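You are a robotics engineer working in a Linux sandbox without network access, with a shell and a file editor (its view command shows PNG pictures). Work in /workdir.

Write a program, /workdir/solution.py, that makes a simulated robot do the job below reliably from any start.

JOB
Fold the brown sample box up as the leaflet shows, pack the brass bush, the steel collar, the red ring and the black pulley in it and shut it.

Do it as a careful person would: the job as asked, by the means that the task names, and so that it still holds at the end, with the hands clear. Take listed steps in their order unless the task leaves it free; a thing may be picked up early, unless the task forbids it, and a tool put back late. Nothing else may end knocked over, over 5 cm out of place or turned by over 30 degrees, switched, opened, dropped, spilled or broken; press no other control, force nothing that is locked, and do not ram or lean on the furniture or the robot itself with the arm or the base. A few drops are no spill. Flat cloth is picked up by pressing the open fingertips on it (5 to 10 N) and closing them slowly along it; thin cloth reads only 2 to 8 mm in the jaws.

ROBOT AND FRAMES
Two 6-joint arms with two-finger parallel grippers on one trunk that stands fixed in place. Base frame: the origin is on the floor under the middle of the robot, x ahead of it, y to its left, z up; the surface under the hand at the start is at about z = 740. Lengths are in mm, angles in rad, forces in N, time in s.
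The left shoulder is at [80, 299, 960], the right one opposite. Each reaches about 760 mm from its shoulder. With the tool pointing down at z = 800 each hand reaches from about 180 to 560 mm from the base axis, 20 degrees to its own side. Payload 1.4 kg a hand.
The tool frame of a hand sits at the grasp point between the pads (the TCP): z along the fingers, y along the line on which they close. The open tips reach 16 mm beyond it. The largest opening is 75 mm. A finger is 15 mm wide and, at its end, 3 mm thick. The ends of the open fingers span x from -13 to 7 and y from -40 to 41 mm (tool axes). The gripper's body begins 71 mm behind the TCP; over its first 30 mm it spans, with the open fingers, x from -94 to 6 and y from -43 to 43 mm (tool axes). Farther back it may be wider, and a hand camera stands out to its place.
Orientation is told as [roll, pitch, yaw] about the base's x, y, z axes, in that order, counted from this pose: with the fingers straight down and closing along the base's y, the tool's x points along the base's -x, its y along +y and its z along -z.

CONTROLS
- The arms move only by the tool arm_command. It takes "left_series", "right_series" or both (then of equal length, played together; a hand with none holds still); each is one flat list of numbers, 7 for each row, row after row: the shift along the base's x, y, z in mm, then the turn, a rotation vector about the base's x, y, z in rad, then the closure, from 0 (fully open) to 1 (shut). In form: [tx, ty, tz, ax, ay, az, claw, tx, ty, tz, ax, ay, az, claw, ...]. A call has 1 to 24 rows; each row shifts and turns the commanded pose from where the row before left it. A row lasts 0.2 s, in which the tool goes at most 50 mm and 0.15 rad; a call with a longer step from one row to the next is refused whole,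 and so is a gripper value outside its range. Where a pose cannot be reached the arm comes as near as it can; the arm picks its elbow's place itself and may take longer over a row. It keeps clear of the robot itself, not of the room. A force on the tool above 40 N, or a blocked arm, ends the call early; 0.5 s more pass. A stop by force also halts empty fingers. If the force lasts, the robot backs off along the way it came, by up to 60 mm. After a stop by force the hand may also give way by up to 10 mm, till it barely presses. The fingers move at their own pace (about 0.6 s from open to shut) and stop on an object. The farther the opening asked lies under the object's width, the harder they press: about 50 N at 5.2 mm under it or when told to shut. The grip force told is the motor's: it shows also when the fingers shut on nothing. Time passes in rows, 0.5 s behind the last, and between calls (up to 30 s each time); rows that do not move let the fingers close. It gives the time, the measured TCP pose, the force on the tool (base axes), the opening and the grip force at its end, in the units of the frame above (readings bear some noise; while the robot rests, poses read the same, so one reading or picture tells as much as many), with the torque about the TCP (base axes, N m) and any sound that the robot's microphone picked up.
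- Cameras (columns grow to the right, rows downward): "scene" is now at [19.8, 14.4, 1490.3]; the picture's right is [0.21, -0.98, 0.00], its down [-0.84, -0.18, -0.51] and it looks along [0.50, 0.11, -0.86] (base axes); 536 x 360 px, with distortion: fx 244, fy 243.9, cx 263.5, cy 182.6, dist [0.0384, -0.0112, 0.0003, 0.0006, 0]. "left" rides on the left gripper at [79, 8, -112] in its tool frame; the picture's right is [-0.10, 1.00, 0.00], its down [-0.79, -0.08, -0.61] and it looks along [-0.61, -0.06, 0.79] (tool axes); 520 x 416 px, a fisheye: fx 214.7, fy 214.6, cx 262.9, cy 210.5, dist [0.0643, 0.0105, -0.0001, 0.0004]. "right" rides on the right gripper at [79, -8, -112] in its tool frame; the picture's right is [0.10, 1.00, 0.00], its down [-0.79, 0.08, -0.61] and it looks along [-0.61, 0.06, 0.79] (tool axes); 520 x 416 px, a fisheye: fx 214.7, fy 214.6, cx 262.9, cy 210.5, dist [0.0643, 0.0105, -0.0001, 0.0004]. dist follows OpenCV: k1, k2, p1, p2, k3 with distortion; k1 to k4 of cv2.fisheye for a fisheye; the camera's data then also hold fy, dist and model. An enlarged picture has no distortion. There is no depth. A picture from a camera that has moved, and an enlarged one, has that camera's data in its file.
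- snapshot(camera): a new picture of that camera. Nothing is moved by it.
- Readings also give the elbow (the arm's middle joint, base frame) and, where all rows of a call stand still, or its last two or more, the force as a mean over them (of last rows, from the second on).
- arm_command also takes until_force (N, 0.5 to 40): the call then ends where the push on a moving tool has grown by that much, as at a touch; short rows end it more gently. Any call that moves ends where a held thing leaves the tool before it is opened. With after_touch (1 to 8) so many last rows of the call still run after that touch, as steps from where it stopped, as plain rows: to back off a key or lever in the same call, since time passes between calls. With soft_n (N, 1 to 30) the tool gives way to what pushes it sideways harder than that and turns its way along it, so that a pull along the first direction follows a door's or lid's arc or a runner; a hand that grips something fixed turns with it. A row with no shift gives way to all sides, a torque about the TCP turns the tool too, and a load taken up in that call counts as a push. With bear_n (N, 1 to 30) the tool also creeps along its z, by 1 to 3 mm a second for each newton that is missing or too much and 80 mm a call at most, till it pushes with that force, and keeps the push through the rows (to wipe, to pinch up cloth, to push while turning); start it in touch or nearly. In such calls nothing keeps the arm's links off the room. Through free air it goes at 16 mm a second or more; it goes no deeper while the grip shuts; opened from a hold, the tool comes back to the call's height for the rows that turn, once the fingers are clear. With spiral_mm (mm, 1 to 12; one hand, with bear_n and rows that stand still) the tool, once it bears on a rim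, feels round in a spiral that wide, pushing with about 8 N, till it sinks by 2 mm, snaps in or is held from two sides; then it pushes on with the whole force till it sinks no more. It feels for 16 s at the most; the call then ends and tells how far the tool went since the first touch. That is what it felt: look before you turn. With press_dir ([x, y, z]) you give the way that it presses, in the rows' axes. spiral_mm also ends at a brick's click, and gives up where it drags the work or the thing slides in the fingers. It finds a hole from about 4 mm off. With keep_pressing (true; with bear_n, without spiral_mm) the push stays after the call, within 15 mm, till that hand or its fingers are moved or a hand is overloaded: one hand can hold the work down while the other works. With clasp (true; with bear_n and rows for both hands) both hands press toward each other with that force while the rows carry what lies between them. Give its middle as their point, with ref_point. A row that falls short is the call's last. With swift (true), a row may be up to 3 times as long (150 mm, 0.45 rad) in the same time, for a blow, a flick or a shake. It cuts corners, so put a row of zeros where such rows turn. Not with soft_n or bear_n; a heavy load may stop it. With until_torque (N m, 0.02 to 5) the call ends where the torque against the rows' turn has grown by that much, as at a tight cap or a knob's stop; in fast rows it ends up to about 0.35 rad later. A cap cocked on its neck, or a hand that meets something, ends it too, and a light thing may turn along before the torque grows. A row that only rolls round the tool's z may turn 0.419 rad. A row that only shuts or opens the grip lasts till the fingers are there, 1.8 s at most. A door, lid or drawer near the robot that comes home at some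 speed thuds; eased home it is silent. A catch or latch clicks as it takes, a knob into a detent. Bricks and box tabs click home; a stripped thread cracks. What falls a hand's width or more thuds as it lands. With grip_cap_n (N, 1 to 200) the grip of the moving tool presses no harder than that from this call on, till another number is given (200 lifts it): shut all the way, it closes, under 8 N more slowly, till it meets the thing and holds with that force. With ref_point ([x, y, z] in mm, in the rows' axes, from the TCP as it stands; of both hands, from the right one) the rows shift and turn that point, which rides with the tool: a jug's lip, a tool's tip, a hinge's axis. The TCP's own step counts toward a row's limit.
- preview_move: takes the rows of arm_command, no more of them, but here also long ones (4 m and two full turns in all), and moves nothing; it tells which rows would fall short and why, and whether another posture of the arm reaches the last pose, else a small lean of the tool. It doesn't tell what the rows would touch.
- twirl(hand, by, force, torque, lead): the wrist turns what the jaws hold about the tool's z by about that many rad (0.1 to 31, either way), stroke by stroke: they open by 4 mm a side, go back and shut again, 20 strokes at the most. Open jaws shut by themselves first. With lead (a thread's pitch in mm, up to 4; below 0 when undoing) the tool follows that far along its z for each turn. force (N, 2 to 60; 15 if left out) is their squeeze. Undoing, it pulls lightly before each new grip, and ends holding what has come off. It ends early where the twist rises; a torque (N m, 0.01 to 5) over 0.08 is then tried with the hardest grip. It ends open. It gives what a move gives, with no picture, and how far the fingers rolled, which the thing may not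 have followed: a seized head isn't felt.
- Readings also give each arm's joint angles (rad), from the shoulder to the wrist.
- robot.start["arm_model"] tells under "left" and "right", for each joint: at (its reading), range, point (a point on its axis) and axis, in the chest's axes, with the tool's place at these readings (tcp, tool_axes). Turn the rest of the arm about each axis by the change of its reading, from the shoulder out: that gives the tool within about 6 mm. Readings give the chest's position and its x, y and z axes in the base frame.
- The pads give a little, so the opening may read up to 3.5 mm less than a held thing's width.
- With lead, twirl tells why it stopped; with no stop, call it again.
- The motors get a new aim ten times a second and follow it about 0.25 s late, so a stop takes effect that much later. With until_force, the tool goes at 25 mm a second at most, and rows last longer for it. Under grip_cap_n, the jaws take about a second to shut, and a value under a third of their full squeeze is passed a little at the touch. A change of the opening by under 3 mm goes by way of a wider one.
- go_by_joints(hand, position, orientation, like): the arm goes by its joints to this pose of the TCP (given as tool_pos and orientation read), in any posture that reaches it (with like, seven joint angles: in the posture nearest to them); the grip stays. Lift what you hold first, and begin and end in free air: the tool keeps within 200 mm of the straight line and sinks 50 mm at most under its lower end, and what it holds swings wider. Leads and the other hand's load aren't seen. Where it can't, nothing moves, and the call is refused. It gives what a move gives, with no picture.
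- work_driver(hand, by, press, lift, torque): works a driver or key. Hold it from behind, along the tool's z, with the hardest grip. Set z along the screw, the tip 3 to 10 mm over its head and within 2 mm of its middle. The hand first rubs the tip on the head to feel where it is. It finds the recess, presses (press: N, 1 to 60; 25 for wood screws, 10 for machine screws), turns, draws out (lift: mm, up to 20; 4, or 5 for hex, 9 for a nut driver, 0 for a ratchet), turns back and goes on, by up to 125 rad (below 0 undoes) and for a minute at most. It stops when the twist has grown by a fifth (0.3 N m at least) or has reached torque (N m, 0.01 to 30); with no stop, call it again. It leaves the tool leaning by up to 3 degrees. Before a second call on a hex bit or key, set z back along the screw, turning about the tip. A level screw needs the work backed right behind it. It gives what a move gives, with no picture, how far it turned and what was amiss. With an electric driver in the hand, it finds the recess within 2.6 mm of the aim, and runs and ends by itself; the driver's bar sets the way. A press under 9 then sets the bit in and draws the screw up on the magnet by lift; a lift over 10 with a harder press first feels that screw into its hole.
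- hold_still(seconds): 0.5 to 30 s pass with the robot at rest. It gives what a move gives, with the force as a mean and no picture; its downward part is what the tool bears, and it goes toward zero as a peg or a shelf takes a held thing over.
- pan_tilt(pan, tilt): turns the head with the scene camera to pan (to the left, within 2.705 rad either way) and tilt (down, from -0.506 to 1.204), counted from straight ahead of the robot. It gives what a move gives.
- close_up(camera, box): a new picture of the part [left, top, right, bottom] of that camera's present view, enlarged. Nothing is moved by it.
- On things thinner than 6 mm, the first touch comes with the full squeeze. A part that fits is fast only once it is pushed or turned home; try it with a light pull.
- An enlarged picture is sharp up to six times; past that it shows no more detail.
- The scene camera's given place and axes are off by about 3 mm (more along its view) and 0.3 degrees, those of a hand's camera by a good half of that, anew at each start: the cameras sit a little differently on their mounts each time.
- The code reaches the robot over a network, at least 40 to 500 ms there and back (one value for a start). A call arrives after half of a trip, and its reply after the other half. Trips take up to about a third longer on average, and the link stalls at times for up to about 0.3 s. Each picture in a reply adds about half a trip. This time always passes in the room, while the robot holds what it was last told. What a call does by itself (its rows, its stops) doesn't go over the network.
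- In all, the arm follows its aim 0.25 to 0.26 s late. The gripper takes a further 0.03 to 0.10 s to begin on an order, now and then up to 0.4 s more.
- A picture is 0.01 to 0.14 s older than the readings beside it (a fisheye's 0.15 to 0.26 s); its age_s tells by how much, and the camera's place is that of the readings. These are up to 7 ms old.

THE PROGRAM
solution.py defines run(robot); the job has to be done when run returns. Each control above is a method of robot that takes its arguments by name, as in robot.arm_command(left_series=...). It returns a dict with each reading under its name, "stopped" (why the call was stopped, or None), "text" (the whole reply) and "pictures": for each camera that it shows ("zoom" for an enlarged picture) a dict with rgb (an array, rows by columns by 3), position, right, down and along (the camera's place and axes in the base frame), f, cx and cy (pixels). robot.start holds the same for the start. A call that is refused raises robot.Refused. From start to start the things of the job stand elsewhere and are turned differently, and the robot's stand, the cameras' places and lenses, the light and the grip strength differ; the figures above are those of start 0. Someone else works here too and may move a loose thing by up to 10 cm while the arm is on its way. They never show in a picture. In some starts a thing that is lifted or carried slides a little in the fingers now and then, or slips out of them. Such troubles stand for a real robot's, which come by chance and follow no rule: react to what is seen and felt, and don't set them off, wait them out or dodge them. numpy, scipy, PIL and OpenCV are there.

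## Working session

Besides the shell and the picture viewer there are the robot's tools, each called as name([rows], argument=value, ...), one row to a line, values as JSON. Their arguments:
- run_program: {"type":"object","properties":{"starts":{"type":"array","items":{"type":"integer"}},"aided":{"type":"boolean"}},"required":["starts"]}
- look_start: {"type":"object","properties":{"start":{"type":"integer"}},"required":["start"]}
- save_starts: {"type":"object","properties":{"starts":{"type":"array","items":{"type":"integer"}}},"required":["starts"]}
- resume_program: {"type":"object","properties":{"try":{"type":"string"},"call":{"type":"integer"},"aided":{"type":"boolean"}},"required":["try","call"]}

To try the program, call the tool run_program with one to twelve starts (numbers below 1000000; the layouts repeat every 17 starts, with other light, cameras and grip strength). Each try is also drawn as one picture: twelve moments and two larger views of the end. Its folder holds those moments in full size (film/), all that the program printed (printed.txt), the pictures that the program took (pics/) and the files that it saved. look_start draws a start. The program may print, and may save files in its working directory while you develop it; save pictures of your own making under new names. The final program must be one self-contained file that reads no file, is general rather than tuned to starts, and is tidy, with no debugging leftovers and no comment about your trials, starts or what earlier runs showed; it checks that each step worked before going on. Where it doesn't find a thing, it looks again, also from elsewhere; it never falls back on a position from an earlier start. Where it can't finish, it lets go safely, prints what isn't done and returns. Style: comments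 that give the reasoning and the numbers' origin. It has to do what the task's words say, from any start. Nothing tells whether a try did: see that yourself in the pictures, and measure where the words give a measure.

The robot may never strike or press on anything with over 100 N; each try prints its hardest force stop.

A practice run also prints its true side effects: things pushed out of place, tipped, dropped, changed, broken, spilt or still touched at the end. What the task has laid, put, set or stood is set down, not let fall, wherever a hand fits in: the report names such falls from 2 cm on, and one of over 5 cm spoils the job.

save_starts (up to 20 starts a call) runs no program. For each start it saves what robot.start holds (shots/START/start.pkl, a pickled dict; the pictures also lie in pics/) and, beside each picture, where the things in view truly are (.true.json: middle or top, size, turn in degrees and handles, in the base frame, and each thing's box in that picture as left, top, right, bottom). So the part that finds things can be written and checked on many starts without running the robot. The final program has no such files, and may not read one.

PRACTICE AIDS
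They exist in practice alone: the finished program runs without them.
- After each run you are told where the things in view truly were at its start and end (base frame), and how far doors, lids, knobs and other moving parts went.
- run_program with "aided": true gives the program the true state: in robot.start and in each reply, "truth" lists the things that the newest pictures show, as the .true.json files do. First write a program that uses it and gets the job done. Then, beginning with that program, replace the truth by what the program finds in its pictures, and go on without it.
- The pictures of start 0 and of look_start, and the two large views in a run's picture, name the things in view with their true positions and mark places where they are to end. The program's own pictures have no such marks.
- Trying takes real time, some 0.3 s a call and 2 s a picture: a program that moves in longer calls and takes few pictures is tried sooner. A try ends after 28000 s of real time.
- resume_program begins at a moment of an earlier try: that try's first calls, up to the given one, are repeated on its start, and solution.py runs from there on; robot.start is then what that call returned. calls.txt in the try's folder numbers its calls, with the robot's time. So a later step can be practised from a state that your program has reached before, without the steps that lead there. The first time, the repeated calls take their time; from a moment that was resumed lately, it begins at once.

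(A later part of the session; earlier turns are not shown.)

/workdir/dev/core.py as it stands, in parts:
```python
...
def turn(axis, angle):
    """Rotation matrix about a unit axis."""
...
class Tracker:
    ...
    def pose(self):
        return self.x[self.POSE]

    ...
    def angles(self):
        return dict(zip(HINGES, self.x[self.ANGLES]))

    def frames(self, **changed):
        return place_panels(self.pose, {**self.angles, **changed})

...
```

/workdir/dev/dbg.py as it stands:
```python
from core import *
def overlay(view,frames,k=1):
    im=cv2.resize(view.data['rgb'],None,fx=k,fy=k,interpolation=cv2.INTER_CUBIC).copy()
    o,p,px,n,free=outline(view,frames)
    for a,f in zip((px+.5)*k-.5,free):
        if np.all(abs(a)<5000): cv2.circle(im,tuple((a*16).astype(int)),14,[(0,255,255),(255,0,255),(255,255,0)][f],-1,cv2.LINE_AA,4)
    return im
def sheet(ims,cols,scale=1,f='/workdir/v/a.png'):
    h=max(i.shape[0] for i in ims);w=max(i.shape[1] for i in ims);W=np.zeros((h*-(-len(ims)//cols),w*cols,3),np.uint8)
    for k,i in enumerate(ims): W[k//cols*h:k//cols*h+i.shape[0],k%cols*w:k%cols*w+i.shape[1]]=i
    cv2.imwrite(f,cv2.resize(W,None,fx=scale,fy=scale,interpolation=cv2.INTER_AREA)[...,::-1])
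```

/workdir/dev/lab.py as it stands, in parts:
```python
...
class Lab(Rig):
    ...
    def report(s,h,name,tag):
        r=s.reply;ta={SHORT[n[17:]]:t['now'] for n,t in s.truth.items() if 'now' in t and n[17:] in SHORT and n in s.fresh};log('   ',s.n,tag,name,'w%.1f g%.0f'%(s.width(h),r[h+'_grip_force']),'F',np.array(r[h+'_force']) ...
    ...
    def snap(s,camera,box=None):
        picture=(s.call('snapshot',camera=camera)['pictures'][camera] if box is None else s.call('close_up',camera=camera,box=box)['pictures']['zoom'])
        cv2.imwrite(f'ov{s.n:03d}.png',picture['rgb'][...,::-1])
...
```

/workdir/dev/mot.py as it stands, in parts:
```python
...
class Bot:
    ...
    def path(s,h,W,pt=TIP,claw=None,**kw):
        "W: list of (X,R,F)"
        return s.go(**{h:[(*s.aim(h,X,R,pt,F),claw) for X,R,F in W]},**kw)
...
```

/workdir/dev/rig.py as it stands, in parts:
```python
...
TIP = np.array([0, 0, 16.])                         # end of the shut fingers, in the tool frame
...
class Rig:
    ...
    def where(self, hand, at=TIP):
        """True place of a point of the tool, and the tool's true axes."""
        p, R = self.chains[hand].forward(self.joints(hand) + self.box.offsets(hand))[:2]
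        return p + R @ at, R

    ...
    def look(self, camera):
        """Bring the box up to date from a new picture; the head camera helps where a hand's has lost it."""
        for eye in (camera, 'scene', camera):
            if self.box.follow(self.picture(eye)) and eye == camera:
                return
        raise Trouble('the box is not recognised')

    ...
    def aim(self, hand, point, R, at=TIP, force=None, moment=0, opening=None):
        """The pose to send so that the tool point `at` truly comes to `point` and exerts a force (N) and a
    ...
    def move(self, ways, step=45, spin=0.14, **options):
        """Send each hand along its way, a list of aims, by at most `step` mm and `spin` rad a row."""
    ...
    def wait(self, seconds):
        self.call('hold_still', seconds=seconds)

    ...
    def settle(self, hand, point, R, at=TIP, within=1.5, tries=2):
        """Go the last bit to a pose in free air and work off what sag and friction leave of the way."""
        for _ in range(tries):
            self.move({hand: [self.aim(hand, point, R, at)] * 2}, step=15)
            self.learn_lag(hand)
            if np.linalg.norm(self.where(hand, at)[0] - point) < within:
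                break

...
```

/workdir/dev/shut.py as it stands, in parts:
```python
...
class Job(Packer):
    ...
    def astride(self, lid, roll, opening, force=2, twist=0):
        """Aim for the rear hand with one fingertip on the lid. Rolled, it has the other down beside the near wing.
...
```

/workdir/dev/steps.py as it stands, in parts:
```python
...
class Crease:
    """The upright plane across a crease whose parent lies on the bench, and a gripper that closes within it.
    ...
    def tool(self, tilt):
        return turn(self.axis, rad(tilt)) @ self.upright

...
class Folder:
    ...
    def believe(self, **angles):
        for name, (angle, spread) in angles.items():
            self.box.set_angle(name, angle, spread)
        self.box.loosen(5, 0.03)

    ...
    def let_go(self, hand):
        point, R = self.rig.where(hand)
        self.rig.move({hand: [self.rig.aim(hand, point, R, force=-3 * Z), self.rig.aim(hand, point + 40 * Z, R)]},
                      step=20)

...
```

```bash
cd /workdir; sed -n 270,510p dev/steps.py
```

```text
                self.roll(hand, 'inner', 0, (36, 40), 20)
            elif r := self.take_hold(hand, 'inner', how, -45):
                break
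        else:
            raise Trouble('the inner wall does not come up')
        c = Crease(rig, 'front', **how)

        def at(front, top, inner, force=0, heading=0, r=r):
            place = polar(48.5, front) + polar(6, front + top) + polar(r, front + top + inner)
            return rig.aim(hand, c.point(*place), c.tool(front + top + inner - 90), c.tip(0),
                           c.way(*polar(force, heading)), -55 * (force > 0) * c.axis)

        rig.move({hand: [at(f, 14, 31 - f / 8, 5, f + 90) for f in np.linspace(8, 76, 6)]}, step=15)
        rig.report(hand, 'front', 'up r%.0f' % r)
        rig.wait(2)
        rig.move({hand: [at(55, 20, 20, 2, 150)] + [at(28, top, 20, 11, 212) for top in (25, 40, 55, 70, 90)]},
                 step=8, spin=0.1)
        rig.report(hand, 'front', 'top')
        rig.wait(3)
        rig.move({hand: [at(34, 65, 20, 4, 215), at(40, 42, 20)]}, step=12)
        rig.grip(hand, 45)
        rig.move({hand: [at(40, 42, 20, r=75)]}, step=20)
        self.believe(front=(40, 10), top=(50, 10), inner=(12, 2))
        rig.look(hand)

    def believe(self, **angles):
        for name, (angle, spread) in angles.items():
            self.box.set_angle(name, angle, spread)
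        self.box.loosen(5, 0.03)

    def roll_in(self):
        rig, hand = self.rig, self.lead
        how = self.across(hand, 'front', [(75, 70, -30), (10, 55, -30), (-3, 5, 0)])
        c = Crease(rig, 'front', **how)
        front, top, inner = (self.box.angles[name] for name in ('front', 'top', 'inner'))

        def on_wall(front, heading):
            return polar(48.5, front) + polar(6, heading - inner) + polar(32, heading) + polar(1.5, heading - 90)

        def press(*way, tilt=-30, opening=62):
            """Lead the inner fingertip through (outward, up, outward force, upward force); tells its height."""
            tip = c.tip(-opening / 2)
            rig.push(hand, [rig.aim(hand, c.point(*p[:2]), c.tool(tilt), tip, c.way(*p[2:]), 0, opening) for p in way],
                     step=6, spin=0.08)
            rig.report(hand, 'front', '%s %s' % (np.round(way[-1]), ((rig.where(hand, tip)[0] - c.origin) @ np.c_[c.out, Z]).round()))
            return (rig.where(hand, tip)[0] - c.origin)[2]

        rig.travel(hand, c.point(*on_wall(front - 12, front - 12 + top + inner)), c.tool(-30), c.tip(-31), 62, 130)
        rig.look(hand)
        c = Crease(rig, 'front', **how)
        press((*on_wall(front, front + top + inner + 8), -1, -1), (*on_wall(60, 142), -2, -3), (*on_wall(74, 160), -2, -4))
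        press((-34, 55, -2, -5))
        for load in (15, 18, 21, 24, 0):
            if not load:
                raise Trouble('the inner wall does not go down over the ears')
            press((-34, 52, 0, -load))
            press(*[(v, 48, 2, -load) for v in (-28, -21, -14)])
            press((-14, 48, 0, -6), (-24, 48, -2, -6), (-35, 52, -2, -5))
            if press((-35, 52, 0, -10)) < 43:
                break
        for dip, slack in ((35, 14), (45, 6), (55, 3)):
            tip = np.array([-5, 49.5]) + polar(33, 180 + dip) + polar(1.5, 90 + dip)
            line = np.array([2 + slack, min(30, tip[1])]) - tip
            press((*tip, 0, -4), tilt=deg(np.arctan2(line[1], line[0])), opening=np.hypot(*line))
        for _ in range(4):
            load = 4
            for _ in range(4):
                above = press((-24, 12, 0, -load), tilt=0, opening=28) - 13
                load += np.clip(0.4 * above, -4, 3)
                if abs(above) < 3.5:
                    break
            if self.seat_tabs(c):
                break
        else:
            raise Trouble('the tabs do not click into their slots')
        rig.push(hand, [rig.aim(hand, c.point(-3, 90), c.tool(0))], step=20)
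        for name in ('front', 'side+', 'side-', 'front ear+', 'front ear-'):
            self.box.set_angle(name, 89.5, 1)
        self.believe(top=(80, 1), inner=(100, 1))
        rig.look(hand)

    def seat_tabs(self, c):
        """Squeeze the foot of the double wall shut, then slide the pads down it under a lighter squeeze."""
        rig, hand, clicks = self.rig, self.lead, self.rig.clicks
        rig.push(hand, [rig.aim(hand, c.point(-3, 12), c.tool(0), opening=0)], step=5)
        rig.push(hand, [(*rig.sent[hand], 0)])
        rig.report(hand, 'front', 'low %s' % ((rig.where(hand)[0] - c.origin) @ np.c_[c.out, Z]).round())
        place = rig.where(hand)[0]
        for force in (8, 20, 26, 30, 33):
            if rig.clicks > clicks or rig.width(hand) > 11:
                break
            rig.push(hand, [rig.aim(hand, place, c.tool(0), force=-force * Z)], step=8, grip_cap_n=20)
            rig.wait(1)
            rig.report(hand, 'front', 'drag %d %.1f' % (force, (rig.where(hand)[0] - c.origin)[2]))
        rig.push(hand, [rig.aim(hand, rig.where(hand)[0], c.tool(0), force=-2 * Z)], step=15)
        rig.push(hand, [rig.aim(hand, c.point(-8, 14), c.tool(0), opening=28)], step=3, grip_cap_n=200)
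        return rig.clicks > clicks

    def hold_down(self, hand, v, force=16):
        rig = self.rig
        R = leaning(0, 25, 90 * self.own(hand)[1])
        rig.travel(hand, self.on_box(0, v, 30), R, opening=0)
        rig.look(hand)
        spot = self.on_box(0, v, 3)
        rig.move({hand: [rig.aim(hand, spot + 9 * Z, R)]}, step=12)
        rig.move({hand: [rig.aim(hand, spot, R, force=-4 * Z)]}, step=4)
        rig.move({hand: [rig.aim(hand, spot, R, force=-force * Z)]}, step=12)

    def let_go(self, hand):
        point, R = self.rig.where(hand)
        self.rig.move({hand: [self.rig.aim(hand, point, R, force=-3 * Z), self.rig.aim(hand, point + 40 * Z, R)]},
                      step=20)

    def fold_ear(self, hand, name, top=138):
        """Pinch an ear from above and turn it about its crease. A push would only lean the side wall over."""
        rig, ear, side = self.rig, PANELS[name], PANELS[name].parent
        sign = np.sign(ear.at[0])

        def grasp(angle, lean=90, up=0):
            """Fingertips 18 mm down the ear and 35 mm from its crease; the camera swings by the robot's side."""
            R, t = self.box.frames(**{name: angle, side: lean})[name]
            x = unit(R @ ear.out * [1, 1, 0]) * (1 if name[-1] == self.far else -1)
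            point = R @ [sign * 119.5, ear.at[1] + 35 * ear.out[1], 0] + t + up * Z
            return point, turn(Z, rad(10 * twist * (angle < 10))) @ np.c_[x, np.cross(-Z, x), -Z]

        twist = np.sign((self.box.frames()[name][0] @ ear.axis)[2])
        start, lean = self.box.angles[name], self.box.angles[side]
        rig.travel(hand, *grasp(start, lean, 45), opening=40, clear=80)
        rig.look(hand)
        start, lean = self.box.angles[name], self.box.angles[side]
        rig.settle(hand, *grasp(start, lean, 26), tries=1)
        rig.move({hand: [rig.aim(hand, *grasp(start, lean))]}, step=10)
        rig.move({hand: [rig.aim(hand, *grasp(max(start, 10)), opening=0)]}, step=4)
        rig.grip(hand, 0)
        rig.report(hand, name, 'pinched')
        if rig.width(hand) < 1:
            raise Trouble(f'the {name} is not between the fingers')
        rig.move({hand: [rig.aim(hand, *grasp(a)) for a in np.linspace(max(start, 10), top, 10)]}, step=12)
        rig.report(hand, name, 'turned')
        rig.wait(2.5)
        rig.report(hand, name, 'held')
        rig.move({hand: [rig.aim(hand, *grasp(a)) for a in np.linspace(top, 80, 4)]}, step=15)
        rig.grip(hand, 30)
        rig.move({hand: [rig.aim(hand, *grasp(80, 85, 50))]}, step=15)
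        self.box.set_angle(name, MOST, 6)
        self.box.set_angle(side, lean, 4)
        self.box.loosen(4, 0.03)
        rig.look(hand)

    def over_floor(self, swung):
        """The lead hand's tool over the floor: at 0 it closes along the back crease with its camera to the front,
        at 1 it has swung round a quarter turn and leans out of the lid's way."""
        front = deg(self.box.pose[2]) - 90
        side = self.own(self.lead)[1]
        return (turn(Y, rad(-12 * swung)) @ leaning(front - 180 + side * 90 * swung, 15 + 25 * swung, front))

    def hold_ears(self):
        """The back ears spring out over the back wall and would wedge it. The lead hand's open fingers draw both
        in, and their tips then stand on the floor, which holds the box down as well."""
        rig, hand = self.rig, self.lead
        rig.travel(hand, self.on_box(0, 108, 70), self.over_floor(0), opening=75, clear=80)
        rig.look(hand)
        R = self.over_floor(0)
        rig.settle(hand, self.on_box(0, 110, 50), R, tries=1)
        rig.settle(hand, self.on_box(0, 110, 13), R, tries=1)
        rig.settle(hand, self.on_box(0, 52, 13), R)
        rig.snap('scene'); rig.report(hand, 'lid', 'drawn')
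        spot = self.on_box(0, 52, 3)
        rig.move({hand: [rig.aim(hand, spot, R, force=-4 * Z)]}, step=4)
        rig.move({hand: [rig.aim(hand, spot, R, force=-12 * Z)]}, step=10)

    def lift_lid(self):
        rig, hand = self.rig, self.rear
        how = self.across(hand, 'flap', [(0, 25, 0), (-60, 140, 25)])
        r = self.take_hold(hand, 'flap', how, 0)
        c = Crease(rig, 'back', **how)

        def at(back, lid, flap, outward=0, up=0, r=r):
            place = polar(48.5, back) + polar(143, back + lid) + polar(r, back + lid + flap)
            return rig.aim(hand, c.point(*place), c.tool(back + lid + flap - 90), c.tip(0), c.way(outward, up))

        rig.push(hand, [at(0, 0, 90, 2, -6)], step=8)
        self.hold_ears()
        for b, l, f in ((3, 3, 85), (12, 8, 78), (22, 10, 74), (33, 10, 72)):
            rig.move({hand: [at(b, l, f, *(polar(2, b + l) + polar(2, b + l + 90)))]}, step=12, spin=0.1)
            rig.snap('scene'); rig.report(hand, 'lid', 'lift %d' % b)
        rig.wait(2)
        rig.move({hand: [at(22, 6, 76), at(14, 3, 80)]}, step=15)
        rig.grip(hand, 40)
        rig.move({hand: [at(14, 3, 80, r=70)]}, step=20)
        self.believe(back=(13, 5), lid=(4, 4), **{'back ear' + k: (112, 6) for k in '+-'})
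        rig.look(hand)

    def on_lid(self, c, back, lid, r=128, off=0, force=0):
        """Aim for the rear hand's shut fingertips on the lid's outer face, r from its crease."""
        place = polar(48.5, back) + polar(r, back + lid) + polar(3 + off, back + lid - 90)
        # Under a low lid the fingers' sloping back carries its corner, so the tips stay that much below it.
        place += polar((143 - r) * np.tan(rad(max(0, 50 - back - lid))), back + lid - 90)
        return c.point(*place), c.tool(-50), TIP, c.way(*polar(force, back + lid + 80))

    def raise_back(self):
        rig, hand = self.rig, self.rear
        c, back, lid = Crease(rig, 'back', -X), self.box.angles['back'], self.box.angles['lid']
        if back + lid < 8:
            raise Trouble('the lid does not stay off the bench')
        corner = polar(48.5, back) + polar(143, back + lid)
        rig.travel(hand, c.point(*(corner + [30, -10])), c.tool(-50), opening=0, clear=corner[1] + 60)
        rig.move({hand: [rig.aim(hand, *self.on_lid(c, back, lid, off=3))]}, step=12)
        for b in np.linspace(back, 48, 4)[1:]:
            rig.move({hand: [rig.aim(hand, *self.on_lid(c, b, lid + 6, force=2))]}, step=15)
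            rig.snap('scene'); rig.report(hand, 'lid', 'up %.0f' % b)
        lead = self.lead
        spot = rig.where(lead)[0]
        rig.move({lead: [rig.aim(lead, spot, self.over_floor(0), force=-10 * Z, opening=0)]})
        rig.grip(lead, 0)
        rig.move({lead: [rig.aim(lead, spot, self.over_floor(k), force=-10 * Z) for k in np.linspace(0, 1, 7)]})
        rig.snap('scene'); rig.report(lead, 'lid', 'swung')
        for b in (60, 72, 84):
            rig.move({hand: [rig.aim(hand, *self.on_lid(c, b, lid + 8, force=2))]}, step=15)
            rig.snap('scene'); rig.report(hand, 'lid', 'up %.0f' % b)
        rig.wait(2)
        rig.move({hand: [rig.aim(hand, *self.on_lid(c, b, lid, off=off)) for b, off in ((75, 0), (60, 0), (45, 10), (42, 40))]},
                 step=25)
        self.believe(back=(40, 6), lid=(1, 2), **{'back ear' + k: (85, 3) for k in '+-'})
        self.park(hand)
        rig.look('scene')

    def centre_box(self):
        """The lead hand, still on the floor, slides the box to where both hands reach into it, and lets go."""
        rig, hand = self.rig, self.lead
        point, R = rig.where(hand)
        shift = np.r_[self.station[0] - self.box.pose[0], -self.box.pose[1], 0]
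        rig.move({hand: [rig.aim(hand, point + k * shift, R, force=2.5 * unit(shift) - 7 * Z) for k in (0, 0.5, 1)]}, step=15)
        self.box.forget(np.arange(2), self.box.pose[:2] + (rig.where(hand)[0] - point)[:2], [5, 5])
        self.box.loosen(0, 0.08)
        self.let_go(hand)
        self.park(hand)
        rig.look('scene')
```

```bash
cd /workdir; cat dev/shut.py; cat dev/parts.py; cat dev/lg.sh dev/lid.sh dev/st.py dev/t18.py dev/m.py
```

```text
from parts import *

# ---------------------------------------------------------------- shutting


class Job(Packer):
    def hold_front(self):
        """The lead hand takes the box by its double wall."""
        rig, hand = self.rig, self.lead
        c = Crease(rig, 'front', -X)
        rig.travel(hand, c.point(-3, 80), c.tool(0), opening=30, clear=90)
        rig.look(hand)
        c = Crease(rig, 'front', -X)
        rig.settle(hand, c.point(-3, 62), c.tool(0), tries=1)
        rig.move({hand: [rig.aim(hand, c.point(-3, 32), c.tool(0))]}, step=12)
        rig.grip(hand, 0)
        rig.report(hand, 'front', 'pinched')
        if not 5 < rig.width(hand) < 12:
            raise Trouble('the front wall is not between the fingers')
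        rig.push(hand, [rig.aim(hand, c.point(-3, 32), c.tool(0), force=-5 * Z)], step=8)

    def in_lid(self, lid, u, s, depth):
        """A point that turns with the lid: u toward the robot, s from its crease, and so deep under it."""
        R, t = self.box.frames(back=90, lid=lid)['lid']
        return R @ [int(self.near + '1') * u, 125 + s, depth] + t

    def astride(self, lid, roll, opening, force=2, twist=0):
        """Aim for the rear hand with one fingertip on the lid. Rolled, it has the other down beside the near wing.
        Twisted by 90 degrees, it has its camera toward the robot."""
        across, along, inward = self.box.frames(back=90, lid=max(lid, 38))['lid'][0].T
        near = int(self.near + '1') * across
        z = np.cos(rad(roll)) * inward - np.sin(rad(roll)) * near
        R = np.c_[-along, np.cross(z, -along), z]
        side = np.sign(R[:, 1] @ near)
        return self.rig.aim(self.rear, self.in_lid(lid, 29, 112, -2), R @ turn(Z, rad(twist * side)),
                            np.array([0, -side * opening / 2, 16]), force * unit(inward - Z), opening=opening)

    def lid_over(self):
        rig, lead, rear = self.rig, self.lead, self.rear
        c = Crease(rig, 'back', -X)
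        rig.travel(rear, c.point(120, 215), c.tool(-25), opening=0, clear=215)
        self.believe(back=(self.box.angles['back'] - 3, 6))
        rig.look(rear)
        self.hold_front()
        c, back, lid = Crease(rig, 'back', -X, 29), self.box.angles['back'], self.box.angles['lid']
        rig.move({rear: [rig.aim(rear, c.point(*(polar(215, back + lid) + [15, 25])), c.tool(-45)),
                         rig.aim(rear, *self.on_lid(c, back, lid, 175, 12)[:2]),
                         rig.aim(rear, *self.on_lid(c, back, lid, off=6))]}, step=25)
        rig.move({rear: [rig.aim(rear, *self.on_lid(c, b, lid + 9, r, force=2))
                         for b, r in np.linspace((back, 124), (90, 112), 5)]}, step=15)
        rig.snap('scene'); rig.report(rear, 'lid', 'upright')
        rig.move({rear: [self.astride(lid, 0, 0, twist=twist) for lid, twist in np.linspace((14, 80), (24, 0), 5)]}, step=12)
        rig.snap('scene'); rig.report(rear, 'lid', 'twisted')
        rig.move({rear: [self.astride(25, *way) for way in ((0, 25), (0, 50), (0, 75), (10, 75), (20, 75))]}, step=8)
        self.believe(back=(90, 1), lid=(25, 4), **{'back ear' + k: (90, 1) for k in '+-'})
        rig.snap('scene'); rig.report(rear, 'lid', 'open')
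        self.box.follow(rig.picture(rear))
        rig.move({rear: [self.astride(26, *way) for way in ((22, 69), (23, 63), (24, 58))]}, step=8)
        rig.snap('scene'); rig.report(rear, 'lid', 'astride')
        f = Crease(rig, 'front', -X)
        way = [(1.5, 32, 0, 9), (1.5, 34, -8, 20), (1.5, 38, -28, 26), (1.5, 40, -50, 26)]
        rig.push(lead, [rig.aim(lead, f.point(*p[:2]), f.tool(p[2]), f.tip(p[3] / 2), -f.out, opening=p[3]) for p in way],
                 step=8, spin=0.1)
        rig.move({rear: [self.astride(36, 24, 58)]}, step=8)
        rig.snap('scene'); rig.report(rear, 'lid', 'stop')

    def tuck_wings(self):
        rig, lead, rear = self.rig, self.lead, self.rear
        f = Crease(rig, 'front', -X)
        R, edge = f.tool(-50), np.array([6, 0, 14.])
        rig.move({lead: [rig.aim(lead, f.point(25, 62), R, opening=26), rig.aim(lead, f.point(35, 105), R, opening=0)]}, step=15)
        self.believe(lid=(36, 4), **{'wing' + self.near: (108, 10)})
        rig.move({lead: [rig.aim(lead, self.in_lid(36, -115, s, depth), R, edge) for s, depth in ((140, 90), (110, 35), (110, 35))]})
        rig.learn_lag(lead)
        rig.look(lead)
        lid = self.box.angles['lid']
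        rig.settle(lead, self.in_lid(lid, -108, 88, 22), R, edge, tries=1)
        rig.settle(lead, self.in_lid(lid, -85, 88, 22), R, edge, within=3)
        rig.snap('scene'); rig.report(rear, 'lid', 'far wing')
        rig.move({lead: [rig.aim(lead, self.in_lid(a, -85, 88, 22), R, edge) for a in (46, 58)],
                  rear: [self.astride(a, 24, 58) for a in (46, 58)]}, step=6)
        rig.snap('scene'); rig.report(rear, 'lid', 'wings in')
        rig.move({lead: [rig.aim(lead, self.in_lid(58, -112, s, depth), R, edge) for s, depth in ((88, 22), (180, 15))]
                  + [rig.aim(lead, f.point(25, 100), R)] * 3,
                  rear: [self.astride(58, *way) for way in ((21, 67), (15, 75))]}, step=20)
        self.believe(lid=(57, 5), **{'wing' + k: (89, 2) for k in '+-'})
        rig.learn_lag(lead)
        rig.look(lead)
from steps import *

# ---------------------------------------------------------------- packing

UPRIGHT = 10   # degrees that the hand leans toward its camera when it sets a part into the box


class Packer(Folder):
    def __init__(self, rig):
        super().__init__(rig)
        self.places = {}

    def packed(self, name):
        return name in self.places and self.places[name][2] > TABLE + 1

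    def others(self, name):
        return [place for other, place in self.places.items() if other != name]

    def spot_part(self, view, name, centre, reach):
        """Look for a part in a picture, on the bench and, once the box stands, on its floor."""
        rig, taken = self.rig, self.others(name)
        for hand in HANDS:
            # A hand camera is a black lump of the pulley's size.
            ray = rig.where(hand, np.array([88, 0, -120.]))[0] - view.eye
            if hand != view.camera and ray[2] < 0:
                taken += [view.eye + ray * (z - view.eye[2]) / ray[2] * [1, 1, 0] + Z * (TABLE - view.eye[2])
                          for z in (TABLE - 10, TABLE + 30)]
        place, sure = find_part(view, name, centre * [1, 1, 0] + TABLE * Z, reach, taken)
        if sure < 0.8 and self.box.angles['front'] > 80:
            # The walls may hide a good part of the rim, but nothing else lies in the box.
            place, sure = find_part(view, name, self.on_box(0, 0, CARD), (70, 55), taken)
            sure += 0.2
        if sure > 0.8:
            self.places[name] = place
        return sure > 0.8

    def survey(self, names):
        """Find parts with the hands drawn back; for those that are hidden, look from other places too."""
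        rig = self.rig
        for name in names:
            self.places.pop(name, None)
        for x, y, lean in ((340, 300, 40), (290, 320, 0), (340, 180, 40), (340, 400, 30)):
            rig.move({h: rig.route(h, x * X + y * self.own(h) + 920 * Z, leaning(0, lean, 180), opening=75, clear=175)
                      for h in HANDS}, grip_cap_n=200)
            for camera in ('scene', *HANDS):
                view = rig.picture(camera)
                self.box.follow(view)
                centre = (self.edge + 230) * X + (0 if camera == 'scene' else 290 * self.own(camera))
                for name in names:
                    if name not in self.places:
                        self.spot_part(view, name, centre, (240, 620 if camera == 'scene' else 340))
                        rig.note_part(name, self.places.get(name), camera)
                if all(name in self.places for name in names):
                    return
        raise Trouble('not found: ' + ', '.join(name for name in names if name not in self.places))

    @staticmethod
    def hand_for(place):
        return 'left' if place[1] > 0 else 'right'

    def crowding(self, name, place, R):
        """By how many mm the open gripper, as a row of balls, would run into the card, the other parts, the
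        leaflet at the back of the bench, the robot's plate or the wall beside the bench."""
        y = PARTS[name][0] + 12
        balls = np.array([(0, y, 8, 8), (0, -y, 8, 8), (-12, y + 9, -25, 20), (-12, -y - 9, -25, 20), (-20, 28, -68, 30),
                          (-20, -28, -68, 30), (-70, 0, -75, 32), (84, 0, -112, 26)])
        at, size = place + (balls[:, :3] - TIP) @ R.T, balls[:, 3]
        card = np.concatenate([PANELS[n].face @ A.T + t for n, (A, t) in self.box.frames().items()])
        things = np.array([place + 1000 * Z, *card[card[:, 2] > TABLE + 10]])
        gaps = [cKDTree(things).query(at)[0] - 5, at[:, 0] - 180, at[:, 1] - self.ends[0] + 30,
                np.where(at[:, 2] > TABLE + 45, self.edge + 335 + 0.3 * (at[:, 2] - TABLE) - at[:, 0], 99)]
        gaps += [np.linalg.norm(at - other - 4 * Z, axis=1) - 25 for other in self.others(name)]
        return (size - np.array(gaps)).clip(0).max(1).sum()

    def approach(self, name, place, leans=(UPRIGHT, 20, 30, 40, 48)):
        """The lean and the tool's axes for a part at a place: as upright, and as straight out from the arm's
        foot, as reach and room allow. Also tells what it lacks in room."""
        hand = self.hand_for(place)
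        out = place - self.rig.chains[hand].point[0]
        heading, options = deg(np.arctan2(out[1], out[0])), []
        for lean in leans:
            for swing in (0, 30, -30, 60, -60, 90, -90):
                R = leaning(heading + swing, lean, heading + swing + 180)
                crowding = self.crowding(name, place, R)
                options.append((crowding + lean / 2 + abs(swing) / 30 + 30 * (lean > 40), lean, R, crowding))
        for _, lean, R, crowding in sorted(options, key=lambda option: option[0]):
            if self.rig.reaches(hand, [(place, R), (place + 60 * Z, R)]):
                return lean, R, crowding
        return None, None, np.inf

    def in_the_way(self):
        """Points that the blank passes on its way to the station, and where the hands work at its two ends."""
        blank = np.concatenate([np.r_[p.rim, p.face[::4]] for p in PANELS.values()])
        gap = self.station - self.box.pose
        gap[2] = (gap[2] + np.pi) % (2 * np.pi) - np.pi
        poses = [self.box.pose + k * gap for k in np.linspace(0, 1, 9)]
        ends = [self.on_box(u, v, 0, self.station) for u in (-45, 0, 45) for v in (-215, 350)]
        return np.concatenate([blank @ turn(Z, pose[2]).T + [*pose[:2], TABLE] for pose in poses] + [ends])

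    def handy(self, name, place, busy):
        """Whether a part can wait at this place till it is packed: out of the work, and beyond the raised lid."""
        lean, _, crowding = self.approach(name, place) if abs(place[1]) > 315 else (None, None, 0)
        return lean == UPRIGHT and crowding < 6 and np.linalg.norm(busy - place, axis=1).min() > 58

    def waiting_place(self, name, hand, lean, busy):
        """The nearest handy place on a hand's side of the bench, and the tool's axes for it."""
        side = self.own(hand)
        grid = [x * X + y * side + TABLE * Z for x in np.arange(self.edge + 60, 500, 20) for y in range(345, 540, 15)]
        for place in sorted(grid, key=lambda place: np.linalg.norm(place[:2] - [380, 350 * side[1]])):
            if (self.ends[0] + 60 < place[1] < self.ends[1] - 60 and np.linalg.norm(busy - place, axis=1).min() > 70
                    and all(np.linalg.norm(other - place) > 85 for other in self.others(name))
                    and self.handy(name, place, busy)):
                _, R, crowding = self.approach(name, place, [lean])
                if crowding < 10:
                    return place, R
        raise Trouble(f'there is no room to set the {name} aside')

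    def clearance(self, hand):
        """How high a hand carries its fingertips: over the parts, the walls, or the raised lid."""
        return 55 if self.box.angles['front'] < 80 else 85 if hand == self.lead else 175

    def pick(self, name):
        """Take a part from the bench; returns the hand and its lean."""
        rig, (radius, _, level, width) = self.rig, PARTS[name]
        for _ in range(5):
            place = self.places[name]
            hand, (lean, R, _) = self.hand_for(place), self.approach(name, place)
            if self.packed(name) or lean is None:
                raise Trouble(f'the {name} is out of reach')
            at = TIP + lean / 12 * X
            rig.travel(hand, place + 50 * Z, R, at, min(75, 2 * radius + 24), self.clearance(hand))
            if not self.spot_part(rig.picture(hand), name, place, (130, 130)):
                raise Trouble(f'the {name} is not where it was')
            rig.note_part(name, self.places[name], hand)
            if np.linalg.norm(self.places[name] - place) < 15:
                break
        else:
            raise Trouble(f'the {name} keeps moving')
        # Touching the bench beside the part tells the fingertips' true height.
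        place = self.places[name]
        rig.settle(hand, place + 27 * Z, R, at, tries=1)
        rig.move({hand: [rig.aim(hand, place + 11 * Z, R, at)]}, step=8)
        rig.move({hand: [rig.aim(hand, place, R, at, -3.5 * Z)]}, step=4)
        ground = rig.where(hand, at)[0][2] - TABLE
        rig.report(hand, name, 'ground %.1f' % ground)
        if ground > 12:
            raise Trouble(f'the fingers have landed on the {name}')
        rig.settle(hand, place + (ground + level) * Z, R, at)
        rig.grip(hand, 0)
        rig.report(hand, name, 'gripped')
        if not width - 6 < rig.width(hand) < 2 * radius + 3:
            raise Trouble(f'the {name} is not between the fingers')
        return hand, lean

    def put(self, hand, name, place, R, lean):
        """Lower the held part till it stands, let go of it and see where it is."""
        rig, at, place = self.rig, TIP + lean / 12 * X, place + PARTS[name][2] * Z
        if rig.width(hand) < 15:
            raise Trouble(f'the {name} has slipped out')
        rig.settle(hand, place + 28 * Z, R, at, tries=1)
        rig.move({hand: [rig.aim(hand, place + 11 * Z, R, at)]}, step=8)
        rig.move({hand: [rig.aim(hand, place, R, at, -4 * Z)]}, step=4)
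        rig.report(hand, name, 'set %.1f' % (rig.where(hand, at)[0] - place)[2])
        opening = rig.width(hand) + 12
        rig.push(hand, [rig.aim(hand, place, R, at, -1 * Z), rig.aim(hand, place, R, at, opening=opening)], step=8)
        rig.move({hand: [rig.aim(hand, place + 25 * Z, R, at), rig.aim(hand, place + 70 * Z, R, at)] }, step=15)
        self.places[name] = place - PARTS[name][2] * Z
        rig.wait(0.5)
        if not self.spot_part(rig.picture(hand), name, place, (30, 30)):
            raise Trouble(f'the {name} is not where it was put')
        rig.note_part(name, self.places[name], hand)

    def set_aside(self, name, hand, lean, busy):
        place, R = self.waiting_place(name, hand, lean, busy)
        self.rig.travel(hand, place + 45 * Z, R, clear=min(self.clearance(hand), 85))
        self.put(hand, name, place, R, lean)

    def recover(self):
        """After a mishap with a part: set down whatever is held, open the hands and draw them up."""
        rig = self.rig
        for hand in HANDS:
            point, R = rig.where(hand)
            if rig.opening[hand] < 5 and rig.width(hand) > 15:
                try:
                    rig.move({hand: [rig.aim(hand, point * [1, 1, 0] + TABLE * Z, R, force=-2 * Z)]}, step=5, until_force=12)
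                except Trouble:
                    pass
                rig.grip(hand, min(75, rig.width(hand) + 12))
            if point[2] < TABLE + 80:
                rig.push(hand, [rig.aim(hand, point * [1, 1, 0] + (TABLE + 80) * Z, R)], step=15)

    def clear_bench(self):
        """Move the parts that lie in the blank's way, or too far out to be packed in one go, to handy places."""
        self.survey(PARTS)
        for _ in range(10):
            busy = self.in_the_way()
            awkward = [name for name, place in self.places.items() if not self.handy(name, place, busy)]
            if not awkward:
                return
            name = min(awkward, key=lambda name: self.places[name][0])
            try:
                self.set_aside(name, *self.pick(name), busy)
            except Trouble as trouble:
                self.rig.say(trouble)
                self.recover()
                self.survey([name])
        raise Trouble('the parts cannot be cleared out of the way')

    def berth(self, name, hand):
        """The free place on the box's floor, in the hand's own row if it can be, that leaves the most room."""
        row = -31 if hand == self.lead else 31
        spots = [(u, v) for v in (row, -row) for u in (33, -33)] + [(u, v) for u in range(-44, 45, 11) for v in (-40, 0, 40)]
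        for room in (58, 50, 0):
            for u, v in spots:
                if all(np.linalg.norm(other - self.on_box(u, v, CARD)) > room for other in self.others(name)):
                    return u, v

    def stow(self, name, hand):
        rig, (u, v) = self.rig, self.berth(name, hand)

        def tool():
            yaw = deg(self.box.pose[2]) % 180 - 180 * (deg(self.box.pose[2]) % 180 > 90) - 90 * self.own(hand)[1]
            return leaning(yaw, UPRIGHT, yaw + 180)

        if hand == self.rear:
            rig.travel(hand, self.on_box(u, 170, 175), tool(), clear=175)
        rig.travel(hand, self.on_box(u, v, 85), tool(), clear=85)
        rig.look(hand)
        rig.settle(hand, self.on_box(u, v, 65), tool(), tries=1)
        self.put(hand, name, self.on_box(u, v, CARD), tool(), UPRIGHT)

    def pack(self):
        rig = self.rig
        for _ in range(16):
            loose = [name for name in PARTS if not self.packed(name)]
            if not loose:
                return
            name = min(loose, key=lambda name: (self.hand_for(self.places[name]) == self.rear, self.places[name][0]))
            try:
                hand, lean = self.pick(name)
                if lean == UPRIGHT:
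                    self.stow(name, hand)
                    self.withdraw(hand)
                else:
                    self.set_aside(name, hand, lean, self.on_box(0, 0, 0)[None])
            except Trouble as trouble:
                rig.say(trouble)
                self.recover()
                self.survey([name])
        raise Trouble('not packed: ' + ', '.join(loose))

    def withdraw(self, hand):
        rig = self.rig
        if hand == self.rear:
            rig.move({hand: [rig.aim(hand, self.on_box(0, 170, 175), rig.where(hand)[1])]})
        else:
            self.park(hand)
#!/bin/bash
# lg.sh run [grep-pattern] [width]
for d in /workdir/runs/$1*; do echo "#### $d"; grep -E "${2:-.}" $d/log.txt | sed 's/  look //; s/ z[0-2] tilt0//' | cut -c1-${3:-200}; done
#!/bin/bash
/workdir/dev/lg.sh $1 "${2:-.}" 330 | sed -E 's/ (fr|to|in|s[+-]|fe[+-])=[-0-9.]+(\([-0-9]+\))?//g'
"""load a logged state as an offline rig"""
import sys,pickle,numpy as np
sys.path.insert(0,'/workdir/dev')
from shut import *
np.set_printoptions(precision=1,suppress=True,linewidth=200)
def load(run,n=None):
    f=open(f'/workdir/runs/{run}/state.pkl','rb');d=None
    while True:
        try: key,blob=pickle.load(f)
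        except Exception: break
        d=pickle.loads(blob)
        if n is not None and d['n']>=n: break
    g=Rig.__new__(Rig);g.__dict__.update(d);j=Job(g);j.__dict__.update(d['job']);j.rig=g;j.box=g.box
    return g,j
import sys
from st import *
f=open(f'/workdir/runs/{sys.argv[1]}/state.pkl','rb');h=sys.argv[2];lo,hi=map(int,sys.argv[3:5])
while True:
    try: key,blob=pickle.load(f)
    except Exception: break
    d=pickle.loads(blob)
    if not lo<=d['n']<=hi: continue
    g=Rig.__new__(Rig);g.__dict__.update(d);p,R=g.where(h);P=g.box.pose;T=turn(Z,P[2])
    print(d['n'],(p-[*P[:2],TABLE])@T,'x',R[:,0]@T*10,'z',R[:,2]@T*10,'F',np.array(d['reply'][h+'_force'])@T,'w',d['reply'][h+'_grip_width'])
# montage: m.py cols scale files...
import sys
from PIL import Image, ImageDraw
cols=int(sys.argv[1]);sc=float(sys.argv[2]);fs=sys.argv[3:]
ims=[Image.open(f).convert('RGB') for f in fs]
ims=[i.resize((int(i.size[0]*sc),int(i.size[1]*sc)),Image.LANCZOS) for i in ims]
w=max(i.size[0] for i in ims);h=max(i.size[1] for i in ims)
W=Image.new('RGB',(w*cols,h*((len(ims)+cols-1)//cols)))
for k,i in enumerate(ims):
    ImageDraw.Draw(i).text((3,3),fs[k].split('/')[-1][:-4],fill=(255,255,0));W.paste(i,((k%cols)*w,(k//cols)*h))
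W.save('/workdir/v/a.png')
```

```bash
cd /workdir; dev/lid.sh 076; ls runs/076_start1; tail -5 runs/076_start1/calls.txt | cut -c1-200; cd runs/076_start1; python3 ../../dev/m.py 3 1 $(ls ov*.png | tail -6)
```

```text
#### /workdir/runs/076_start1
resumed 0.54 /workdir/runs/075_start1/state.pkl call 547
right 1.00 270 d0 #549 t884 box 386,4,184 (true 390,1,184) ba=27(28) fl=85(80) be+=82(82) w+=80(79) be-=82(82) w-=82(79)
left 1.00 117 d0 #551 t888 box 387,3,184 (true 390,1,184) ba=27(28) fl=84(80) be+=82(82) w+=81(79) be-=82(82) w-=81(79)
    554 pinched front w8.9 g57 F [ 0.6 -0.9  0.5] M [0.2 1.4 0.4]
    558 upright lid w0.0 g44 F [ 2.  -1.5 -0.4] M [ 0.4  0.  -0.3] li=10.7 fl=79.7 w+=79.2 ba=90.4 w-=79.0
    560 twisted lid w0.0 g44 F [ 0.9 -1.1  0.6] M [-0.4 -0.1 -0.2] li=25.7 fl=79.7 w+=79.2 ba=90.4 w-=79.0
    562 open lid w74.8 g1 F [ 2.3 -0.7  1. ] M [-0.2 -0.1 -0.1] li=27.8 fl=79.5 w+=79.2 ba=90.4 be+=90.0
right 0.93 157 d133 #563 t906 box 388,6,184 (true 390,0,184) ba=90(90) li=28(28) fl=84(80) be+=90(90) w+=80(79) be-=90(82) w-=81(79)
    565 astride lid w57.8 g0 F [ 0.  -1.1  0.9] M [-0.1  0.   0.6] li=31.8 fl=79.5 w+=83.2 ba=90.3 be+=90.0
    568 stop lid w57.8 g1 F [-0.8 -2.4  1.1] M [-0.3  0.1 -0.3] li=41.4 fl=79.5 w+=82.3 ba=90.5 be+=90.0
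left 1.00 84 d0 #571 t919 box 389,1,183 (true 390,-1,183) ba=91(90) li=41(41) fl=84(80) be+=90(90) w+=108(82) be-=90(82) w-=81(79)
    575 far wing lid w57.8 g0 F [-0.7 -1.9  0.3] M [ 0.2 -0.7  0. ] li=41.0 fl=79.5 w+=83.0 ba=90.4 w-=95.9 be+=90.0 be-=90.0
    577 wings in lid w57.8 g0 F [-2.1 -2.5  2.1] M [ 0.3 -0.5 -0.5] li=62.3 fl=79.5 w+=86.7 ba=90.5 w-=87.2 be+=90.0 be-=90.0
left 1.00 174 d0 #579 t929 box 388,5,183 (true 390,0,183) ba=91(90) li=61(62) fl=83(80) be+=90(90) w+=88(87) be-=90(90) w-=89(87)
END #579 t929 box 388,5,183 (true 390,0,183) ba=91(90) li=61(62) fl=83(80) be+=90(90) w+=88(87) be-=90(90) w-=89(87)
calls.txt
film
film.png
log.txt
ov549.png
ov551.png
ov558.png
ov560.png
ov562.png
ov563.png
ov565.png
ov568.png
ov571.png
ov575.png
ov577.png
ov579.png
pics
printed.txt
solution.py
state.pkl
view549.pkl
view551.pkl
view563.pkl
view571.pkl
view579.pkl
573 922.9 s snapshot
574 925.2 s arm_command
575 925.3 s snapshot
576 929.3 s arm_command
577 929.7 s snapshot
```

View /workdir/v/a.png

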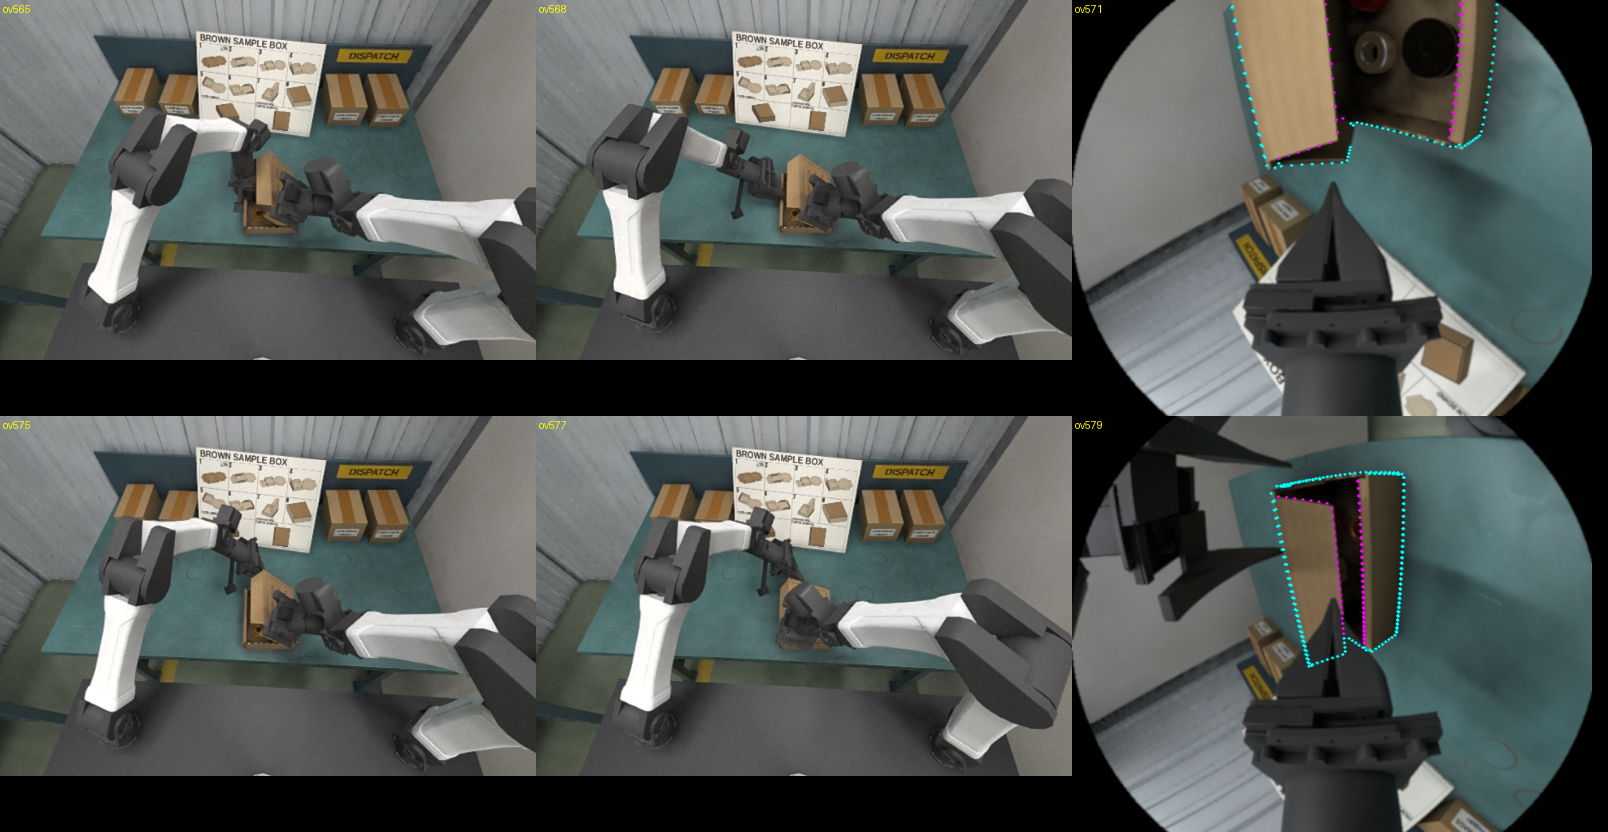

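```bash
cd /workdir; cat >> dev/shut.py <<'EOF'

    def tuck_flap(self):
        rig, lead, rear = self.rig, self.lead, self.rear
        R, lid = Crease(rig, 'front', -X).tool(-55), self.box.angles['lid']
        ahead = lid - 58

        def on_flap(lid, flap, r, force=0):
            A, t = self.box.frames(back=90, lid=lid, flap=flap)['flap']
            return A @ [-8 * int(self.near + '1'), 268 + r, -3] + t, R, TIP, force * A[:, 2]

        rig.settle(lead, *on_flap(lid, 62, 28)[:2], tries=1)
        rig.move({lead: [rig.aim(lead, *on_flap(lid, flap, 27, force)) for flap, force in ((85, 1), (108, 3))]}, step=5)
        rig.snap(lead); rig.report(lead, 'lid', 'pushed %s' % ((rig.where(lead)[0] - on_flap(lid, 108, 27)[0]) @ turn(Z, self.box.pose[2])))
        for a, flap, r in ((68, 108, 26), (73, 106, 24), (79, 101, 20)):
            rig.move({lead: [rig.aim(lead, *on_flap(a, flap, r, 3))], rear: [self.astride(a - ahead, 15, 75, 3)]}, step=4)
            rig.snap(lead); rig.report(lead, 'lid', 'down %s' % ((rig.where(lead)[0] - on_flap(a, flap, r)[0]) @ turn(Z, self.box.pose[2])))
        rig.move({lead: [rig.aim(lead, on_flap(79, 101, 20)[0] - k * R[:, 2], R) for k in (10, 70, 70, 70)]}, step=15)
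        self.believe(lid=(79, 4), flap=(92, 5))
        rig.look(lead)
        for a, force in ((84, 3), (90, 4), (90, 8), (90, 12)):
            rig.move({rear: [self.astride(a, 15, 75, force)]}, step=5)
            rig.snap(lead); rig.report(rear, 'lid', 'press')
        rig.wait(3)
        self.let_go(rear)
        rig.snap(lead); rig.report(rear, 'lid', 'free')
        rig.wait(10)
        rig.snap(lead); rig.report(rear, 'lid', 'free')
EOF
cat > solution.py <<'EOF'
import sys
sys.path.insert(0,'/workdir/dev')
from lab import *
from shut import *
@guarded
def run(g,j):
    j.tuck_flap()
EOF
```

```text
(no output)
```

resume_program(try="076_start1", call=577, aided=true)

```text
start 1: the program ran to its end; ended at 964 s after 24 calls; force stops 0; side effects: none; picture: runs/077_start1/film.png
truly, at the start (base frame, mm): brown sample box middle [422.0, 85.0, 741.0], turned 154.0 degrees; brass bush middle [466.0, 335.0, 750.0], turned 19.0 degrees; brown sample box inside top [421.0, 84.0, 743.0], turned 154.0 degrees; steel collar middle [650.0, -270.0, 748.0], turned -135.0 degrees; red ring middle [504.0, -323.0, 749.0], turned 139.0 degrees; black pulley middle [615.0, 423.0, 749.0], turned 102.0 degrees; brown sample box lid middle [337.0, -92.0, 741.0], turned to -0.0 degrees (shut 90.0, open 0.0); brown sample box lid flap middle [298.0, -174.0, 741.0], turned to 0.0 degrees (shut 90.0, open 0.0); brown sample box right lid wing middle [241.0, -49.0, 741.0], turned to 0.0 degrees (shut 90.0, open 0.0); brown sample box back wall middle [378.0, -6.0, 741.0], turned to -0.0 degrees (shut 90.0, open 0.0); brown sample box left lid wing middle [431.0, -140.0, 741.0], turned to 0.0 degrees (shut 90.0, open 0.0); brown sample box right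 back ear middle [275.0, 45.0, 741.0], turned to 0.0 degrees (shut 90.0, open 0.0); brown sample box left back ear middle [483.0, -55.0, 741.0], turned to 0.0 degrees (shut 90.0, open 0.0); brown sample box right side middle [318.0, 135.0, 741.0], turned to 0.0 degrees (shut 90.0, open 0.0); brown sample box left side middle [526.0, 35.0, 741.0], turned to 0.0 degrees (shut 90.0, open 0.0); brown sample box front wall middle [466.0, 176.0, 741.0], turned to -0.0 degrees (shut 90.0, open 0.0)
truly, at the end (base frame, mm): brown sample box middle [390.0, 0.0, 741.0], turned -177.0 degrees; brown sample box inside top [390.0, -1.0, 743.0], turned -177.0 degrees; brown sample box right lid wing middle [303.0, -7.0, 768.0], turned to 87.8 degrees (shut 90.0, open 0.0); brown sample box right side middle [299.0, -4.0, 766.0], turned to 89.5 degrees (shut 90.0, open 0.0); brown sample box right front ear middle [324.0, 70.0, 766.0], turned to 89.6 degrees (shut 90.0, open 0.0); brown sample box wall top middle [386.0, 74.0, 790.0], turned to 79.8 degrees (shut 90.0, open 0.0); brown sample box lid middle [390.0, -4.0, 786.0], turned to 92.2 degrees (shut 90.0, open 0.0); brown sample box inner wall middle [387.0, 70.0, 767.0], turned to 99.2 degrees (shut 90.0, open 0.0); brown sample box front wall middle [386.0, 77.0, 766.0], turned to 89.5 degrees (shut 90.0, open 0.0); brown sample box right back ear middle [329.0, -76.0, 766.0], turned to 90.0 degrees (shut 90.0, open 0.0); brown sample box back wall middle [394.0, -76.0, 766.0], turned to 90.5 degrees (shut 90.0, open 0.0); brown sample box left lid wing middle [478.0, 2.0, 768.0], turned to 87.8 degrees (shut 90.0, open 0.0); brown sample box left side middle [482.0, 5.0, 766.0], turned to 89.5 degrees (shut 90.0,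 open 0.0); box leaflet middle [797.0, 61.0, 873.0], turned -97.0 degrees
truly, parts that move: brown sample box lid turns from 90 (shut) to 0 (open) degrees: -0 at the start, -1.6 to 92.2 on the way, 92.2 at the end; brown sample box lid flap turns from 90 (shut) to 0 (open) degrees: 0 at the start, 0 to 106.3 on the way, 88.1 at the end; brown sample box right lid wing turns from 90 (shut) to 0 (open) degrees: 0 at the start, 0 to 87.8 on the way, 87.8 at the end; brown sample box back wall turns from 90 (shut) to 0 (open) degrees: -0 at the start, -0 to 90.5 on the way, 90.5 at the end; brown sample box left lid wing turns from 90 (shut) to 0 (open) degrees: 0 at the start, 0 to 95.9 on the way, 87.8 at the end; brown sample box right back ear turns from 90 (shut) to 0 (open) degrees: 0 at the start, 0 to 90 on the way, 90 at the end; brown sample box left back ear turns from 90 (shut) to 0 (open) degrees: 0 at the start, 0 to 90 on the way, 90 at the end; brown sample box right side turns from 90 (shut) to 0 (open) degrees: 0 at the start, 0 to 89.5 on the way, 89.5 at the end
```

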